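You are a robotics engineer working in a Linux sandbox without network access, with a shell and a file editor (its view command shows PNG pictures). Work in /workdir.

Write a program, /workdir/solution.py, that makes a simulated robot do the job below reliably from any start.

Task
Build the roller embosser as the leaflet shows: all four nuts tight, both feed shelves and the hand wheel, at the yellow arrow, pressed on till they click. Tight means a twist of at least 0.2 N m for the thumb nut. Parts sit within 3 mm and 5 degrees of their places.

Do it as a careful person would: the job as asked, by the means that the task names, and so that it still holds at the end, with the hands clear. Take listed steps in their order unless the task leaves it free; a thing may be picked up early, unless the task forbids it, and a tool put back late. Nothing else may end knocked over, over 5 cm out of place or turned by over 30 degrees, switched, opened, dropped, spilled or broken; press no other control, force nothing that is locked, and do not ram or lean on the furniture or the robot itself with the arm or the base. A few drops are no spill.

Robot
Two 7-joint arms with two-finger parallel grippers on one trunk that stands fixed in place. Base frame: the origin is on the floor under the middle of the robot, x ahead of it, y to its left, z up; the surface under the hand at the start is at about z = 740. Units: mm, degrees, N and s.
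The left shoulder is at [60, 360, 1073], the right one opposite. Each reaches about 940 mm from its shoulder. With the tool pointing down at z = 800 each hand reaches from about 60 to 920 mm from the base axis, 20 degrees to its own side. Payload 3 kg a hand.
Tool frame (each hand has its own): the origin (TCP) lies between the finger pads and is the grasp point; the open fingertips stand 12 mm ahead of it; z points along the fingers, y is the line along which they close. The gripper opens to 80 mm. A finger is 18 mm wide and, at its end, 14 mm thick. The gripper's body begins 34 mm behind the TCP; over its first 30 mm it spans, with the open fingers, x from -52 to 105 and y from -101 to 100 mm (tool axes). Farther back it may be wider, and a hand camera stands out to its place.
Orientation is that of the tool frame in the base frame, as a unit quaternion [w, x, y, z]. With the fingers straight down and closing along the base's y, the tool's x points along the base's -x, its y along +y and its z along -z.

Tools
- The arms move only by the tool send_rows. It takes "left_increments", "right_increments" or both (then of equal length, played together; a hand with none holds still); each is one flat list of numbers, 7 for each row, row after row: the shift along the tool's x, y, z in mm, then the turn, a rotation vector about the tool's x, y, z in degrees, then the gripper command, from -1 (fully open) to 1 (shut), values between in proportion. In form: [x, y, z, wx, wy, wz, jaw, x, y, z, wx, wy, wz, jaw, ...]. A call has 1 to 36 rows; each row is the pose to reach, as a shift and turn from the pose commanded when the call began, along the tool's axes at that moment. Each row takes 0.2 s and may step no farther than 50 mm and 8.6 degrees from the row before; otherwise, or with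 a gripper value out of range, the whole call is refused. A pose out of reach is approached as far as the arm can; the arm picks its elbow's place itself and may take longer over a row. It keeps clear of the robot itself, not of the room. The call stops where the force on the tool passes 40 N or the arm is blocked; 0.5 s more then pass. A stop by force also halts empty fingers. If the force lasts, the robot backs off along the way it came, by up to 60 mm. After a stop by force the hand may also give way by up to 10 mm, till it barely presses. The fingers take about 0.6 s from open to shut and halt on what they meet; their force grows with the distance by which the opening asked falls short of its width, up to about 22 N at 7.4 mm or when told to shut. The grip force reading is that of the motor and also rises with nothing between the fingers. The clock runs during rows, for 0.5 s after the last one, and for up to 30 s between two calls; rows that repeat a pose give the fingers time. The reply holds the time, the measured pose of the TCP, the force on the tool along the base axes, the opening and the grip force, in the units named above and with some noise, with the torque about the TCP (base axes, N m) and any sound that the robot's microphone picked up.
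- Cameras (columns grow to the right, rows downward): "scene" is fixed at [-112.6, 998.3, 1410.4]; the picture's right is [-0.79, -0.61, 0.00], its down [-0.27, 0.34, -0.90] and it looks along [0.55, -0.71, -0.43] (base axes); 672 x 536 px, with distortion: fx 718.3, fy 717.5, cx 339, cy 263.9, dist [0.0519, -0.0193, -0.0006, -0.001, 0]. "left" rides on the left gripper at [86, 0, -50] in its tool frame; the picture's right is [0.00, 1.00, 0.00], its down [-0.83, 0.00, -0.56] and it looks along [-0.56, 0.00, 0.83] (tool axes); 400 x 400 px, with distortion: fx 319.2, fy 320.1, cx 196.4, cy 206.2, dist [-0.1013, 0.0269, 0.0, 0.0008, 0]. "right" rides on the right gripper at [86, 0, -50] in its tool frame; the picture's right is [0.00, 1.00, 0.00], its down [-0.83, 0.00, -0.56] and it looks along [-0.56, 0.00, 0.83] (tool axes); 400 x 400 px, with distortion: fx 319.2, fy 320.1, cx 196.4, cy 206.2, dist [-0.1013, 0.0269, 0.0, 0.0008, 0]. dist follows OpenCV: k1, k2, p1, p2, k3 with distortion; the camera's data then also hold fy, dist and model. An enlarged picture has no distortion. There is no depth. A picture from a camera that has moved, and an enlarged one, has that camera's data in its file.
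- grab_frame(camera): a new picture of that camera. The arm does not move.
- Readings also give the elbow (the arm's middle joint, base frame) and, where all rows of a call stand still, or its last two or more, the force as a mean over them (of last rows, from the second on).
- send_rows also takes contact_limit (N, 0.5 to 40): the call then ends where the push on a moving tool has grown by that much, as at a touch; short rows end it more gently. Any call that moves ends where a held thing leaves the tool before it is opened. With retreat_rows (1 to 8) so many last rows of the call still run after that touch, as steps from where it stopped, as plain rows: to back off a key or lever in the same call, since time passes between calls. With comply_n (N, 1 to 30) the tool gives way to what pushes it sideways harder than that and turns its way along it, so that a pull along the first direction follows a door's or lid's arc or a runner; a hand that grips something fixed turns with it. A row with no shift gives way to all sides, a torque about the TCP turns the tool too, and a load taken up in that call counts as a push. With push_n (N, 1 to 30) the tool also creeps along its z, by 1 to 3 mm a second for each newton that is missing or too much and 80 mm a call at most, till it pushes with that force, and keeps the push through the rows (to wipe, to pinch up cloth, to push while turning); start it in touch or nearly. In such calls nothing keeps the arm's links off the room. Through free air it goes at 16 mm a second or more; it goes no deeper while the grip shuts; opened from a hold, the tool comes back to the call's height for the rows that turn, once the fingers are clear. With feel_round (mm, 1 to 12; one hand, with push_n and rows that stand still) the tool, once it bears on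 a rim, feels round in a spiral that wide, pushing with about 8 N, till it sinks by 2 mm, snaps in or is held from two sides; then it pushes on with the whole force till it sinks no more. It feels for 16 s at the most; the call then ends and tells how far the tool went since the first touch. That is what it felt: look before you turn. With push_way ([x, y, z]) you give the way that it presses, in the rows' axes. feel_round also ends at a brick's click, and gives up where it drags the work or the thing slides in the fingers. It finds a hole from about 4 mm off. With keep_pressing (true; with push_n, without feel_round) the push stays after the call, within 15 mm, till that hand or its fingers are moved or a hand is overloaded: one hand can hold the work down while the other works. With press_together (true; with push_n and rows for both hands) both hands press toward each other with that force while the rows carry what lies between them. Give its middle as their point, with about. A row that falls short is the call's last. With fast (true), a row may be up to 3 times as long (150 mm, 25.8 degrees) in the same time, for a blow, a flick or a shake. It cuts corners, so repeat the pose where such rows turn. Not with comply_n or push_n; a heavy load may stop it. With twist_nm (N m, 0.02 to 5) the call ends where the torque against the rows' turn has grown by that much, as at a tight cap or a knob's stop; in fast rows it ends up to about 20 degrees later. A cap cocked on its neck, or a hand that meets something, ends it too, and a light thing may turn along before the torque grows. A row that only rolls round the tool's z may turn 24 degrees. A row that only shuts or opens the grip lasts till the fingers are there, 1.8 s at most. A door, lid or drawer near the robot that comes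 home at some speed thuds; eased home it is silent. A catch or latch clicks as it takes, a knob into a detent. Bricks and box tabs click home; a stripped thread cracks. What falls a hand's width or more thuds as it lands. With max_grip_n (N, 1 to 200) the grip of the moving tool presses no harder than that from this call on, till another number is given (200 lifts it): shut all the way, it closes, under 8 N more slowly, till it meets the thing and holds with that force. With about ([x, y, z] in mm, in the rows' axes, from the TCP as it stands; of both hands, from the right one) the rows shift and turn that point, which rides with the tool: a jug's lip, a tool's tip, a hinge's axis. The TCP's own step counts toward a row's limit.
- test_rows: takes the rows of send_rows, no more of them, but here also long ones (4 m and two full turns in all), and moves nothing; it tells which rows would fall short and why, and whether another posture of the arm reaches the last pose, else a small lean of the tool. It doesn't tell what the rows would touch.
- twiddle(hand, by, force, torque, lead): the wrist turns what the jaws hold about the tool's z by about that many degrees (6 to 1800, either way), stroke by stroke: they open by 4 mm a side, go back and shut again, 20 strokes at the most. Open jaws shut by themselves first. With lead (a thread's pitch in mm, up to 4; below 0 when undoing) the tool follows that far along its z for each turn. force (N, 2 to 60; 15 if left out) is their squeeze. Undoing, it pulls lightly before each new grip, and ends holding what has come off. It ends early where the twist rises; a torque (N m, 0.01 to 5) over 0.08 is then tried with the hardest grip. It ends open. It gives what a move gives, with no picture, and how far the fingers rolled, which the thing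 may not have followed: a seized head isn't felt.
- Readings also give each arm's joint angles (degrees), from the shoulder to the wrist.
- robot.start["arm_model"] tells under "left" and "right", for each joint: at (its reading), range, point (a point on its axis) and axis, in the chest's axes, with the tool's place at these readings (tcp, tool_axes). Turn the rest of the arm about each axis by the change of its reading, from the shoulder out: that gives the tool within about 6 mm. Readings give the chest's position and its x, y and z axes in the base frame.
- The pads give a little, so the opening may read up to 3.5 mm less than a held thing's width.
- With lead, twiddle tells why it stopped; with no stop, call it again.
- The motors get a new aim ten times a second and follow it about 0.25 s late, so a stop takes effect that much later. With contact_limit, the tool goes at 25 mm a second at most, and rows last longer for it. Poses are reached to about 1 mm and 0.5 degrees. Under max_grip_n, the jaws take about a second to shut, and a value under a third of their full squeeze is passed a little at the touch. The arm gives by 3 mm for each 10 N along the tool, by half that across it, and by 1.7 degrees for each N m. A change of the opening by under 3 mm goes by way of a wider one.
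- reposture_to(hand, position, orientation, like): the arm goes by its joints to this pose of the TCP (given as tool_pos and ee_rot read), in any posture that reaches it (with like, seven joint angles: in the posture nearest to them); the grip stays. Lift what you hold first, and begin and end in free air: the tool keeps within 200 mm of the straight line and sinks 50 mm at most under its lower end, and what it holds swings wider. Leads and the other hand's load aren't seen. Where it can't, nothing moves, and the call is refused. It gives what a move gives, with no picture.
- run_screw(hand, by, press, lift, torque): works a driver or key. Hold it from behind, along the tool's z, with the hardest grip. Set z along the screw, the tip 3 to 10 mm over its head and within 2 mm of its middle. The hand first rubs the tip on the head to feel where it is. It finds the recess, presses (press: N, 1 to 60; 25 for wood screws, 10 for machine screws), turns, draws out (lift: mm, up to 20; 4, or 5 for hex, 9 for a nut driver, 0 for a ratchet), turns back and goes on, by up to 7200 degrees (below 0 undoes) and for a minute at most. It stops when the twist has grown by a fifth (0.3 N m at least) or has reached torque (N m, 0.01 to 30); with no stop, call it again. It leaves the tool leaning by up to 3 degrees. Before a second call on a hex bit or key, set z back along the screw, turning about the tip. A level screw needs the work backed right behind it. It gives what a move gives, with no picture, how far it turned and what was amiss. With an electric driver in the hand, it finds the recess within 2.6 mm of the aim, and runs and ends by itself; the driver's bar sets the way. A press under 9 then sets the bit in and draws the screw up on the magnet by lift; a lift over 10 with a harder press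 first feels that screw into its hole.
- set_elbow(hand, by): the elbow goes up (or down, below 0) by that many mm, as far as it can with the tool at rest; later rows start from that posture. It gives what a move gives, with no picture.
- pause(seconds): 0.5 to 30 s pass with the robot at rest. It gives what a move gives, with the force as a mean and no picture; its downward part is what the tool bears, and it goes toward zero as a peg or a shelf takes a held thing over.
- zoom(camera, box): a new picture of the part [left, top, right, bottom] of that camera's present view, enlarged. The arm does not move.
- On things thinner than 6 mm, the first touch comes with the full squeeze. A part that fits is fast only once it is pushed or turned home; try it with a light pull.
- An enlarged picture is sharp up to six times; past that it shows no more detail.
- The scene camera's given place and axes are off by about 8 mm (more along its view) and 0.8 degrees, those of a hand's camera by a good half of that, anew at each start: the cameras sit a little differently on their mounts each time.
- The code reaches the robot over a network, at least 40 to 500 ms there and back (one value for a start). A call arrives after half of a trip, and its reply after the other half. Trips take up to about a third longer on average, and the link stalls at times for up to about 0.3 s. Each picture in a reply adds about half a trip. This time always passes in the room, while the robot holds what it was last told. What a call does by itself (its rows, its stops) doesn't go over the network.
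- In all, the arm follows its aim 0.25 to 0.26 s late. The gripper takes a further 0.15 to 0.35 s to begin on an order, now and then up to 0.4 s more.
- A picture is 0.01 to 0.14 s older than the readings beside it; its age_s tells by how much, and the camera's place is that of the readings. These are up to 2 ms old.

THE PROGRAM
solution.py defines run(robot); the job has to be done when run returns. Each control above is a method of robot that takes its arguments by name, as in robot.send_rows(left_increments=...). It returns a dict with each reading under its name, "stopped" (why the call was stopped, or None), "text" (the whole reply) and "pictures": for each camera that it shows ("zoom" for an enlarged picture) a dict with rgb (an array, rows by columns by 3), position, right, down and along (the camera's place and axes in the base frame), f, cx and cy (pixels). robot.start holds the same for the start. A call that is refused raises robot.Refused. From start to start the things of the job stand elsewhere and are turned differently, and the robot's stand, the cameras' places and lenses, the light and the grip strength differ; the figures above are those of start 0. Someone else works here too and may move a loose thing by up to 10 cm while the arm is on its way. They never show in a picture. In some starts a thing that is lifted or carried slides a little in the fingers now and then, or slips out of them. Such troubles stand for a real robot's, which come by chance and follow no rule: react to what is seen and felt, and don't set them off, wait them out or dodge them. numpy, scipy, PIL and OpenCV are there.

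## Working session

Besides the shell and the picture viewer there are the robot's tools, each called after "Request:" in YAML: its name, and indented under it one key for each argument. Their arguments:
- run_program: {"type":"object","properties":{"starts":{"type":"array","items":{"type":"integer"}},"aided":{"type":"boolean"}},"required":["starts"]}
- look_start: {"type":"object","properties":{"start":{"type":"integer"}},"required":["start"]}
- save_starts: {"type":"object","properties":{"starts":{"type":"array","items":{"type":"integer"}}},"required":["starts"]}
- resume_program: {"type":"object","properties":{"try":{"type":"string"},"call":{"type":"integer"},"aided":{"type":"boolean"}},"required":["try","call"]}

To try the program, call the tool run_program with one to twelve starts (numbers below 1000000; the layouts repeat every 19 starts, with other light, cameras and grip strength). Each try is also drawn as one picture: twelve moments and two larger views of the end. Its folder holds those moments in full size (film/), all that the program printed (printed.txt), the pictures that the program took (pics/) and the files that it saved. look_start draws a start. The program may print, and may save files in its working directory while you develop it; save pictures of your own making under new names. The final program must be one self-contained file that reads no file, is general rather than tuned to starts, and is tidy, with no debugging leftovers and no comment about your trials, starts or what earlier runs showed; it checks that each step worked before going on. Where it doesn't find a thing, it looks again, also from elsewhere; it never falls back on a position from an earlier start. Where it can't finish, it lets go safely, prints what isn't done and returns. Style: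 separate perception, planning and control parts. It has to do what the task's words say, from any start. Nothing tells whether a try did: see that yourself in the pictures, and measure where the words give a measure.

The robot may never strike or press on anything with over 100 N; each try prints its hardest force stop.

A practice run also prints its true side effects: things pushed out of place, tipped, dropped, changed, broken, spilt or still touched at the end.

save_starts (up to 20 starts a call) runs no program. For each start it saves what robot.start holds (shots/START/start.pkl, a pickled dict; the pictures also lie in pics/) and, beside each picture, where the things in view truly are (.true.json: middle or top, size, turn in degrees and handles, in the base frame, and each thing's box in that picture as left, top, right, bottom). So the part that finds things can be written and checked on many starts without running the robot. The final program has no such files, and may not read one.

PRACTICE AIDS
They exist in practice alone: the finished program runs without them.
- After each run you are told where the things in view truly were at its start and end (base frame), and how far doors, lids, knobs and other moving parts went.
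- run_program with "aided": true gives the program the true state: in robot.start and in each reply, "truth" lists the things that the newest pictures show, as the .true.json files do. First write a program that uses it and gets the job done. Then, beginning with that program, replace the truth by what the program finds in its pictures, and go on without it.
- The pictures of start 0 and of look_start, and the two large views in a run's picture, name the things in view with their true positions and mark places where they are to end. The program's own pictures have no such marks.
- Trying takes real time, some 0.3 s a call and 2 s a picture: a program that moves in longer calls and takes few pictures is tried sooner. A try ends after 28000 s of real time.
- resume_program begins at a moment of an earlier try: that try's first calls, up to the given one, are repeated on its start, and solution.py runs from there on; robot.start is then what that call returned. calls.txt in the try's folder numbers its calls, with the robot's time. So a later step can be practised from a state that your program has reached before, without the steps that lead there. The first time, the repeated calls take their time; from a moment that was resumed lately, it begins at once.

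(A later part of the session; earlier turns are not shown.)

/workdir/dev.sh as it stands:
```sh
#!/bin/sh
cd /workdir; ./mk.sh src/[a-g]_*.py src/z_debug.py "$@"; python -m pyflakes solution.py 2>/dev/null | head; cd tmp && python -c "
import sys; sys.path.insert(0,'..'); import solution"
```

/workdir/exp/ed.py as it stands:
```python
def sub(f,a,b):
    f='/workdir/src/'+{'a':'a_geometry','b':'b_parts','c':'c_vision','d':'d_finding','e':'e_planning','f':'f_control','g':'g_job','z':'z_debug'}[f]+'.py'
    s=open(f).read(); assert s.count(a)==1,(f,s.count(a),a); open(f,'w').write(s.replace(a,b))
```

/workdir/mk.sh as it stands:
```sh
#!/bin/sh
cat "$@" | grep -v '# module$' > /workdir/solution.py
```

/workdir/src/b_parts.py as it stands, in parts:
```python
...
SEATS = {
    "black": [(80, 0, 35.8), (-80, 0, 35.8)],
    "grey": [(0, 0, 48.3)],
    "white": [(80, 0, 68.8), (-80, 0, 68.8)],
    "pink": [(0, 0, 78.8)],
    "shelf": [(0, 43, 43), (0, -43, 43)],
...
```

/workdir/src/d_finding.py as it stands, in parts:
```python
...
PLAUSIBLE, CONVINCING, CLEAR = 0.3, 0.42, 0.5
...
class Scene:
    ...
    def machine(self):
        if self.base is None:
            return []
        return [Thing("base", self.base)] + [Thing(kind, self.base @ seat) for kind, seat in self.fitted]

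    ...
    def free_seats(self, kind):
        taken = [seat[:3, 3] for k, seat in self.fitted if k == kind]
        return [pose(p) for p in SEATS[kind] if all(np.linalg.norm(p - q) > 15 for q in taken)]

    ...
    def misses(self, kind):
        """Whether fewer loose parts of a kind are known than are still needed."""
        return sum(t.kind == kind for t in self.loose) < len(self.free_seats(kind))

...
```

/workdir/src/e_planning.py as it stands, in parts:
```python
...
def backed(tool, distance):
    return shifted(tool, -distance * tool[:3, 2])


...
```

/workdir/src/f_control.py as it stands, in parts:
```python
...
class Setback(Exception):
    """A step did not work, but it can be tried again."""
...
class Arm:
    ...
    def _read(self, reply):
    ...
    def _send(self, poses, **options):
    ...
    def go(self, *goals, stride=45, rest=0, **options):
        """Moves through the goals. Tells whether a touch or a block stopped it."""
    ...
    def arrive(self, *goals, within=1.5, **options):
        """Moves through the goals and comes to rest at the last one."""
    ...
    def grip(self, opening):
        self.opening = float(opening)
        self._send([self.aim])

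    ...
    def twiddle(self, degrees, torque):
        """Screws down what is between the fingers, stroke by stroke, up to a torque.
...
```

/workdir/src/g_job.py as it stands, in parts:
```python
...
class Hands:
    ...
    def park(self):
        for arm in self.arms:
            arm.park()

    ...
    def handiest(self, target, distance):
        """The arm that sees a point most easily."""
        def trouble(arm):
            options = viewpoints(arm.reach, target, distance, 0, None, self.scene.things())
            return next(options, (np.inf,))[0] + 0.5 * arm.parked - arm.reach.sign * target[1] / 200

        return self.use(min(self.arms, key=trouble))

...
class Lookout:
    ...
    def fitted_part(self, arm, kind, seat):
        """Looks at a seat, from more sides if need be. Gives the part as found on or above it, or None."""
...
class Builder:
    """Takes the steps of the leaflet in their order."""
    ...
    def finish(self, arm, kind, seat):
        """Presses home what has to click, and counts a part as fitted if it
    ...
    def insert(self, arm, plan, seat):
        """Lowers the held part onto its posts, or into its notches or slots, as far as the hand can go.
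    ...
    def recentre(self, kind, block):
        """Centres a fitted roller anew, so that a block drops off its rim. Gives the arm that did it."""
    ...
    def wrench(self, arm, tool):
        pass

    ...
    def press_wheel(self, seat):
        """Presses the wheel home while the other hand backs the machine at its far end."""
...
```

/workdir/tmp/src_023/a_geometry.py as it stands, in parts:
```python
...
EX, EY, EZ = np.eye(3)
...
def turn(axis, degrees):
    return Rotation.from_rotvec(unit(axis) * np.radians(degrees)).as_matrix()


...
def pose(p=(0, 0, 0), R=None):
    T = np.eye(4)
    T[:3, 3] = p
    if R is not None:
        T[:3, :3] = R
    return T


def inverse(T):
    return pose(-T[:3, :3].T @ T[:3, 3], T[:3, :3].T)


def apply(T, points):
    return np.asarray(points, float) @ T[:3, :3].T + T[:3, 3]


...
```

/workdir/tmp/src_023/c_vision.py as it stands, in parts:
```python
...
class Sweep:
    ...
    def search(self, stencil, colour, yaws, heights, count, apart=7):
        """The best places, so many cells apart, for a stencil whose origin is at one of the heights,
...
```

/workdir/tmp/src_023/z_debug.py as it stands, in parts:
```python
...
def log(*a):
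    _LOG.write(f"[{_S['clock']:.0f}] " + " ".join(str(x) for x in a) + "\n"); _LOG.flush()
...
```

```bash
cd /workdir && cat src/d_finding.py; head -5 runs/024_start30/calls.txt; ls runs/024_start30
```

```text
from c_vision import *  # module

# Scores from which a fit is worth a closer look, is believed, and is beyond doubt.
PLAUSIBLE, CONVINCING, CLEAR = 0.3, 0.42, 0.5
FINE = (2.5, 1.8, 1.2, 0.8, 0.5, 0.4)
END_FOR_END = pose(R=turn(EZ, 180))


class Thing:
    """Something on the table, with its pose and how well the pictures bear it out."""

    def __init__(self, kind, place, score=1.0, evidence=0.0):
        self.kind, self.shape, self.evidence = kind, SHAPES[kind], evidence
        self.troubles = 0
        self.put(place, score)

    def put(self, place, score):
        self.place, self.score, self.middle = place, score, place[:3, 3]
        self.solids = [s.moved(place) for s in self.shape.solids]

    def overlaps(self, other, depth=4.0):
        for a, b in ((self, other), (other, self)):
            points = np.vstack([apply(a.place, a.shape.points), [s.middle for s in a.solids]])
            if any((s.distance(points) < -depth).any() for s in b.solids):
                return True
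        return np.linalg.norm(self.middle - other.middle) < 12

    def bottom(self):
        return min(s.corners[:, 2].min() for s in self.solids)

    def top(self):
        return max(s.corners[:, 2].max() for s in self.solids)


def solids_of(things):
    return [s for thing in things for s in thing.solids]


def squared_up(kind, place):
    """The same pose of a round or reversible part, with its own z as near upward as can be."""
    R = place[:3, :3]
    if kind in ("grey", "pink", "wheel") and abs(R[2, 0]) < 0.9:
        y = unit(np.cross(EZ, R[:, 0]))
        R = np.column_stack([R[:, 0], y, np.cross(R[:, 0], y)])
    elif kind == "nut" and abs(R[2, 2]) < 0.9:
        y = unit(np.cross(R[:, 2], EZ))
        R = np.column_stack([np.cross(y, R[:, 2]), y, R[:, 2]])
    elif kind == "red" and R[2, 2] < 0:
        R = R @ turn(EY, 180)
    return pose(place[:3, 3], R)


STENCILS = {kind: [Stencil(SHAPES[kind], swing(up, EZ)) for up, _ in ways] for kind, ways in RESTS.items()}


def best_views(pictures, point, count=4):
    """The pictures that show a point from nearest."""
    showing = [p for p in pictures if p.shows(point[None])[0]]
    return sorted(showing, key=lambda p: np.linalg.norm(p.place[:3, 3] - point) / p.focal[0])[:count]


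def yellowness(points, facing, pictures, blinds=()):
    """How far the pictures show a patch as yellow: from -1 (not at all) to 1, and 0 if unseen."""
    votes = []
    for p in pictures:
        slant = unit(p.place[:3, 3] - points[0]) @ facing
        seen = points[p.shows(points, blinds)]
        if slant > 0.1 and len(seen):
            votes.append(slant * (2 * sample(p.likeness("nut"), p.project(seen)[0][None]).mean() - 1))
    return sum(votes) / max(1.0, np.abs(votes).sum())


def arrow_seen(base, picture):
    return yellowness(apply(base, (ARROW + 2 * ARROW.mean(0)) / 3), EZ, [picture])


def cap_seen(wheel, pictures, blinds):
    return yellowness(apply(wheel, ring(9.2 * EX, EX, 9.5, 8)), wheel[:3, 0], pictures, blinds)


def rated(kind, place, pictures, blinds):
    share, length = support(SHAPES[kind], place, pictures, blinds)
    trust = colour_share(SHAPES[kind], place, pictures, kind, blinds) ** 0.5
    trust *= (1 if len(pictures) > 1 else 0.85) * (1 if place[2, 2] > 0.9 else 0.9)
    return Thing(kind, place, share * trust, (share - 0.25) * length * trust)


def examine(kind, guess, pictures, others, askew=True):
    """Fits a thing near a guess of its pose; a loose part may lie a little askew."""
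    shape = SHAPES[kind]
    if kind not in KIT:
        place = fit(shape, guess, pictures, FLAT, (10, 8, 5, 3, 2, 1))[0]
        if kind == "leaflet":
            place = max((place @ pose((0, y, 0)) for y in range(-60, 61, 6)),
                        key=lambda T: fit(LEAFLET_ENDS, T, pictures, FLAT, (3, 1.5))[1])
        return rated(kind, place, pictures, ())
    pictures = best_views(pictures, guess[:3, 3])
    blinds = [s for s in solids_of(others) if s.distance(guess[:3, 3]) < 120]
    place, score = fit(shape, guess, pictures, blinds=blinds)
    if askew and 0.33 < score < 0.6:
        for axis in (EX, EY, -EX, -EY):
            other = fit(shape, nudged(guess, np.r_[ORIGIN, 0.2 * axis]), pictures, blinds=blinds)
            if other[1] > score + 0.02:
                place, score = other
    place = squared_up(kind, place)
    if kind == "wheel":
        place = max((place, place @ END_FOR_END), key=lambda T: cap_seen(T, pictures, blinds))
    return rated(kind, place, pictures, blinds)


def candidates(kind, sweep, pictures, others, count, highest):
    """Fitted poses for things of a kind, from the best places of a sweep."""
    guesses = []
    for stencil, (_, period) in zip(STENCILS[kind], RESTS[kind]):
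        size = np.linalg.norm(stencil.points[:, :2], axis=1).max()
        yaws = np.linspace(0, period, int(np.ceil(period / min(15, 250 / size))), endpoint=False)
        if kind == "leaflet":
            yaws = yaws[np.cos(np.radians(yaws)) > 0.8]
        floors = np.arange(0, highest + 5 * (kind in ("grey", "pink")) + 1, 4) if kind in KIT else np.zeros(1)
        guesses += sweep.search(stencil, kind, yaws, TABLE_Z + stencil.rise + floors, count, 12 if kind == "board" else 7)
    filled = [s for s in solids_of(others) if s.radius > 20]
    guesses = [(score, g) for score, g in guesses if all(s.distance(g[:3, 3]) > -2 for s in filled)]
    guesses.sort(key=lambda g: -g[0])
    found = [examine(kind, guess, pictures, others) for _, guess in guesses[:3 * count]]
    return [t for t in found if t.score > PLAUSIBLE and t.bottom() > TABLE_Z - 7]


def find(wanted, pictures, low, high, others, highest=BOARD_THICKNESS, mistakes=()):
    """Up to the wanted number of each kind within a rectangle of the table. Where
    two readings claim the same room, the one that explains more edges wins."""
    sweep = Sweep(pictures, low, high, wanted)
    counts = {kind: {"board": 20, "leaflet": 5}.get(kind, n + 2) for kind, n in wanted.items()}
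    pool = [t for kind in wanted for t in candidates(kind, sweep, pictures, others, counts[kind], highest)]
    pool = [t for t in pool if t.score > CLEAR
            or all(m.kind != t.kind or np.linalg.norm(m.middle - t.middle) > 12 for m in mistakes)]
    found = []

    def depth(thing, rival):
        """Slots, posts and stubs reach into the solids of the parts that they hold."""
        return 10.5 if thing.score > CLEAR and rival.kind in ("base", "pink") and rival not in found else 4.0

    for thing in sorted(pool, key=lambda t: -t.evidence):
        room = wanted[thing.kind] > sum(t.kind == thing.kind for t in found)
        rivals = found + [t for t in others if t.kind != "board"]
        if thing.kind == "board":
            room &= thing.score > CONVINCING
            room &= all(t.kind != "board" or np.linalg.norm(t.middle - thing.middle) > 240 for t in found)
        elif any(t.kind != "board" and thing.overlaps(t, depth(thing, t)) for t in rivals):
            continue
        if room:
            found.append(thing)
    return found


def find_again(thing, pictures, others):
    """A thing as new pictures show it near its last known pose, or None."""
    kind = thing.kind
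    if not best_views(pictures, thing.middle):
        return None
    found = [examine(kind, thing.place, pictures, others)]
    if found[0].score < 0.6:
        floor = max(BOARD_THICKNESS, thing.bottom() - TABLE_Z + 4)
        found += find({kind: 1}, pictures, thing.middle - 40, thing.middle + 40, others, floor)
    best = max(found, key=lambda t: t.score)
    if kind == "nut" and (best.score < 0.7 or best.place[2, 2] < 0.95):
        for tilt, yaw in [(0, 0), (180, 0), *itertools.product((25, 52, 90, 128), range(0, 360, 30))]:
            found.append(examine(kind, pose(best.middle, turn(EZ, yaw) @ turn(EY, tilt)), pictures, others, False))
    return max(found, key=lambda t: t.score * (t.bottom() > TABLE_Z - 4))


def confirmed(thing, pictures, latest, others):
    """A thing's pose with one more picture to go by, or None if that no longer shows it there."""
    blinds = [s for s in solids_of(others) if s.distance(thing.middle) < 120]
    place = fit(thing.shape, thing.place, [latest], stiffness(2, 3), FINE, blinds)[0]
    if rated(thing.kind, place, [latest], blinds).score < PLAUSIBLE or gap(place, thing.place)[0] > 5:
        return None
    return fit(thing.shape, thing.place, [*pictures, latest, latest], stiffness(2, 3), FINE, blinds)[0]


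def sight_base(pictures, low, high):
    """Pairs of a picture and the base's pose as that picture alone shows it, within a rectangle
    of the table. The cameras need not be calibrated. The clearest sighting comes first."""
    prior, seen = stiffness(8, (0.5, 0.5, 5)), []
    for picture in pictures:
        sweep = Sweep([picture], low, high, ["base"])
        guesses = [guess for z in TABLE_Z + np.array([-12, 0, 12])
                   for _, guess in sweep.search(STENCILS["base"][0], "base", np.arange(0, 180, 3), [z], 1)]
        fits = [fit(SHAPES["base"], guess, [picture], prior, (7, 5, 4, 3, 2, 1.2, 0.8, 0.5)) for guess in guesses]
        place, score = max(fits, key=lambda f: f[1], default=(None, 0))
        if score > 0.5:
            seen.append((rated("base", place, [picture], ()).evidence, picture, place))
    seen = [(picture, place) for _, picture, place in sorted(seen, key=lambda s: -s[0])]
    seen = [(p, T if T[:3, 0] @ seen[0][1][:3, 0] > 0 else T @ END_FOR_END) for p, T in seen]
    votes = sum(arrow_seen(T, p) - arrow_seen(T @ END_FOR_END, p) for p, T in seen)
    return seen if votes > 0 else [(p, T @ END_FOR_END) for p, T in seen]


def levelled(place):
    return pose((*place[:2, 3], TABLE_Z), turn(EZ, heading(place[:3, 0])))


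class Scene:
    """What is known of the table: the base with its fitted parts, and the things around it."""

    def __init__(self):
        self.base = None
        self.fitted = []
        self.furniture = []
        self.loose = []
        self.cradles = []
        self.outline = None

    def mark_table(self):
        """Notes the stands of the round parts, and the patch of table that the things prove to be there."""
        self.cradles = [Thing(t.kind, t.place) for t in self.loose if t.kind in ("grey", "pink", "wheel")]
        sure = [t for t in self.things() if t.score > CLEAR]
        self.outline = ConvexHull(np.vstack([s.corners[:, :2] for s in solids_of(sure)])).equations

    def machine(self):
        if self.base is None:
            return []
        return [Thing("base", self.base)] + [Thing(kind, self.base @ seat) for kind, seat in self.fitted]

    def things(self, without=None):
        return self.machine() + self.furniture + [t for t in self.loose if t is not without]

    def free_seats(self, kind):
        taken = [seat[:3, 3] for k, seat in self.fitted if k == kind]
        return [pose(p) for p in SEATS[kind] if all(np.linalg.norm(p - q) > 15 for q in taken)]

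    def wanted(self):
        return {kind: len(self.free_seats(kind)) for kind in KIT if self.free_seats(kind)}

    def misses(self, kind):
        """Whether fewer loose parts of a kind are known than are still needed."""
        return sum(t.kind == kind for t in self.loose) < len(self.free_seats(kind))

    def lies_on_machine(self, thing):
        x, y, z = np.abs(apply(inverse(self.base), thing.middle))
        return y < 75 and (x < 100 or (x < 135 and z > 60))

    def neighbours(self, thing, radius):
        """The loose things near one, the nearest first."""
        near = [(t.shape.distance(apply(inverse(t.place), thing.middle[None])), t) for t in self.loose if t is not thing]
        return [t for distance, t in sorted(near, key=lambda n: n[0]) if distance < radius]

    def refresh(self, pictures, centre):
        """Refits the loose things round one as far as the pictures show them."""
        for old in self.neighbours(centre, 120):
            if old.kind != "nut" and len(best_views(pictures, old.middle)) > 1:
                new = examine(old.kind, old.place, pictures, self.things(without=old))
                if new.score > max(CONVINCING, old.score - 0.1):
                    old.put(new.place, new.score)

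    def track_base(self, pictures, held=()):
        """Refits the base in new pictures. Gives False if they show that it isn't where it was."""
        blinds = solids_of(self.machine()[1:] + list(held) + self.loose)
        if support(SHAPES["base"], self.base, pictures, blinds)[1] < 60:
            return True
        prior = stiffness((1.5, 1.5, 0.2), (0.02, 0.02, 0.5))
        place, score = fit(SHAPES["base"], self.base, pictures, prior, (3, 2, 1.2, 0.8, 0.5), blinds)
        if score > 0.45:
            self.base = place
        return score > 0.45

    def locate_base(self, pictures):
        """Searches for the base near where it stood. Tells whether it was found."""
        whole, middle = Shape(3.0), self.base[:3, 3]
        parts = [Thing(kind, seat) for kind, seat in [("base", np.eye(4)), *self.fitted]]
        for part in parts:
            whole.include(part.shape, part.place)
        stencil = Stencil(whole, np.eye(3))
        colours = [min(parts, key=lambda t: min(s.distance(p) for s in t.solids)).kind for p in stencil.tops]
        yaws = heading(self.base[:3, 0]) + np.arange(-45, 46, 3)
        sweep = Sweep(pictures, middle - 130, middle + 130, colours)
        guesses = sweep.search(stencil, colours, yaws, [TABLE_Z], 4)
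        fits = [fit(whole, guess, pictures, FLAT, (6, 4, 3, 2, 1.2, 0.8)) for _, guess in guesses]
        place, score = max(fits, key=lambda f: f[1], default=(None, 0))
        if score > CONVINCING:
            self.base = place
        return score > CONVINCING and self.track_base(pictures)


def held_pose(kind, expected, tool, picture, margin):
    """Fits a part that is in the fingers. It counts as having slid or swung in the
    plane of the pads only if that explains the picture better by a margin."""
    shape, axes = SHAPES[kind], tool[:3, :3]
    place, score = fit(shape, expected, [picture], stiffness((0.4, 0.3, 0.4), (0.3, 0.5, 0.3), axes), FINE)
    slides = [(0, 0, 0)] + list(itertools.product((-4, 0, 4), (0, 4, 8, 12), (-9, 0, 9)))
    for x, z, swung in slides if score < 0.58 else slides[:1]:
        guess = tool @ pose((x, 0, z), turn(EY, swung)) @ inverse(tool) @ expected
        other = fit(shape, guess, [picture], stiffness((1.2, 0.4, 2), (0.4, 3, 0.4), axes), FINE)
        if other[1] > score + margin:
            (place, score), margin = other, 0.04
    return place, score


def part_at_seat(scene, kind, seat, pictures):
    """The best reading of a part that is on its seat, or has stopped short of it."""
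    way, length = (EX, 20) if kind == "wheel" else (EZ, POST_TOP + 22 - seat[2, 3])
    prior = stiffness(1.2 + 4 * way, 4 - 2.5 * way, scene.base[:3, :3])
    middle, best = apply(scene.base, seat[:3, 3]), None
    blinds = solids_of(t for t in scene.things() if t.kind != kind or np.linalg.norm(t.middle - middle) > 15)
    for short in np.arange(0, length, 5):
        place = fit(SHAPES[kind], scene.base @ shifted(seat, short * way), pictures, prior, FINE, blinds)[0]
        part = rated(kind, place, pictures, blinds)
        if best is None or part.score > best.score + 0.06:
            best = part
    return best


def is_seated(part, place, slack=0.0, rise=0.0):
    x, y, z = apply(inverse(place), part.middle)
    askew = angle(part.place[:3, 2], place[:3, 2]) if part.kind == "nut" else gap(part.place, place)[1]
    return np.hypot(x, y) < 3.2 + slack and -4 - slack < z < 2.3 + max(slack, rise) and askew < 4.5 + slack
1 0.8 s send_rows
2 3.6 s send_rows
3 4.8 s reposture_to
4 5.7 s send_rows
5 6.5 s send_rows
calls.txt
film
film.png
log.txt
pics
printed.txt
rec.pkl
solution.py
```

```bash
cd /workdir && cp -r src tmp/src_024 && cat > tmp/e2.py <<'E'
import sys; sys.path.insert(0,'exp')
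from ed import sub
sub('e','NUT_GRIP = 7.0','NUT_GRIP = 8.0')
sub('f','''    def twiddle(self, degrees, torque):
        """Screws down what is between the fingers, stroke by stroke, up to a torque.
        Gives the torque at which that ended, or 0 if the thing still turns."""
        self._read(self.robot.twiddle(hand=self.side, by=degrees, force=20, torque=torque, lead=2))
        self.aim, self.opening = self.tool, max(self.width, 39.0)
        if self.width < 35:
            self.grip(self.opening)
        if not self.stopped or "torque asked" in self.stopped:
            return torque * bool(self.stopped)
        slipping = re.search(r"at about ([\\d.]+) N m", self.stopped)
        if slipping is None:
            raise Setback("the turning was stopped")
        return float(slipping[1])
''','''    def twiddle(self, degrees, torque):
        """Screws down what is between the fingers, stroke by stroke. Tells whether the twist rose to a torque."""
        self._read(self.robot.twiddle(hand=self.side, by=degrees, force=20, torque=torque, lead=2))
        self.aim, self.opening, reason = self.tool, max(self.width, 39.0), self.stopped
        if self.width < 35:
            self.grip(self.opening)
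        if reason and not re.search(r"torque asked|at about [\\d.]+ N m", reason):
            raise Setback("the turning was stopped")
        return bool(reason)

    def twist(self, degrees, step, **options):
        """One clockwise stroke with the hardest grip, after which the fingers open again.
        Tells whether a limit on the torque ended it."""
        opening = self.opening
        try:
            self.grip(0)
            self._send([self.aim @ pose(R=turn(EZ, a)) for a in range(step, degrees + 1, step)], **options)
            return "torque" in (self.stopped or "")
        finally:
            self.grip(opening)
''')
sub('g','SEATING_TORQUE = 0.12','SEATING_TORQUE, PROOF_TORQUE = 0.12, 0.3')
sub('g','''        """Screws a nut down from so far over its seat till it is tight, and
        brings the hand back onto the post's axis after each turn."""''','''        """Screws a nut down from so far over its seat till it bears, and
        brings the hand back onto the post's axis after each turn."""''')
sub('g','''    def wrench(self, arm, tool):
        pass
''','''    @staticmethod
    def wring(arm, tool):
        """Turns a nut that bears till the fingers slip round its corners, and
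        makes sure that it then withstands a twist well over the one asked for."""
        arm.grip(42)
        for _ in range(2):
            arm.arrive(tool @ pose(R=turn(EZ, -50)))
            arm.twist(100, 20)
        arm.arrive(tool @ pose(R=turn(EZ, -10)))
        if not arm.twist(60, 3, twist_nm=PROOF_TORQUE):
            raise Setback("it isn't tight yet")
''')
sub('g','self.wrench(arm, tool)','self.wring(arm, tool)')
sub('g','''        if touched:
            arm.go(backed(arm.aim, 1.0))
''','''        too_deep = apply(inverse(take), arm.tool[:3, 3])[2]
        if touched or too_deep > 1:
            arm.go(backed(arm.aim, max(too_deep, 1.0)))
''')
sub('g','''        self.tried = []
        self.earlier_clicks = 0''','''        self.tried = []
        self.seats_tried = set()
        self.earlier_clicks = 0''')
sub('g','''        for seat in self.scene.free_seats(kind) if self.scene.misses(kind) else ():
            arm = self.hands.handiest(apply(self.scene.base, seat[:3, 3]), 190)
            part = self.lookout.fitted_part(arm, kind, seat)
            if part is not None and part.score > CONVINCING:
                return self.finish(arm, kind, seat)
''','''        for seat in self.scene.free_seats(kind):
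            if self.scene.misses(kind) and tuple(seat[:3, 3].round()) in self.seats_tried:
                arm = self.hands.handiest(apply(self.scene.base, seat[:3, 3]), 190)
                part = self.lookout.fitted_part(arm, kind, seat)
                if part is not None and part.score > CONVINCING:
                    return self.finish(arm, kind, seat)
''')
sub('g','''        self.earlier_clicks, self.lookout.base_in_doubt = self.hands.clicks, True
''','''        self.earlier_clicks, self.lookout.base_in_doubt = self.hands.clicks, True
        self.seats_tried.add(tuple(seat[:3, 3].round()))
''')
E
python tmp/e2.py; grep -n "SEATS" -A8 src/b_parts.py | head -30
```

```text
150:SEATS = {
151-    "black": [(80, 0, 35.8), (-80, 0, 35.8)],
152-    "grey": [(0, 0, 48.3)],
153-    "white": [(80, 0, 68.8), (-80, 0, 68.8)],
154-    "pink": [(0, 0, 78.8)],
155-    "shelf": [(0, 43, 43), (0, -43, 43)],
156-    "red": [(80, 0, 89.8), (-80, 0, 89.8)],
157-    "bridge": [(0, 0, 99.8)],
158-    "nut": [(x, y, 111.8) for x, y in POSTS],
```

```bash
cd /workdir && cat > exp/smoke.py <<'E'
_persist0 = Builder.persist
def _persist(self, what, step, *a):
    r = _persist0(self, what, step, *a)
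    mode = int(abs(self.robot.start["left_tool_pos"][0]) * 10) % 4
    try:
        if mode == 0 and a == ("white",) and not self.scene.free_seats("white"):
            log("X smoke recentre"); self.recentre("grey", self.scene.machine()[-1]); log("X smoke done")
        if mode == 1 and a == ("wheel",):
            log("X smoke press"); self.press_wheel(pose(SEATS["wheel"][0])); log("X smoke done")
        if mode == 2 and a == ("red",) and not self.scene.free_seats("red"):
            log("X smoke recentre pink"); self.recentre("pink", self.scene.machine()[-1]); log("X smoke done")
    except (Setback, self.robot.Refused) as e: log("X smoke", repr(e)); self.hands.park()
    return r
Builder.persist = _persist
E
./dev.sh exp/smoke.py; (nohup sh -c 'for i in $(seq 200); do echo $(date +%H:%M) $(free -m | sed -n 2p) $(pgrep -c python); sleep 45; done' > tmp/mem.txt 2>&1 &)
```

```text
(no output)
```

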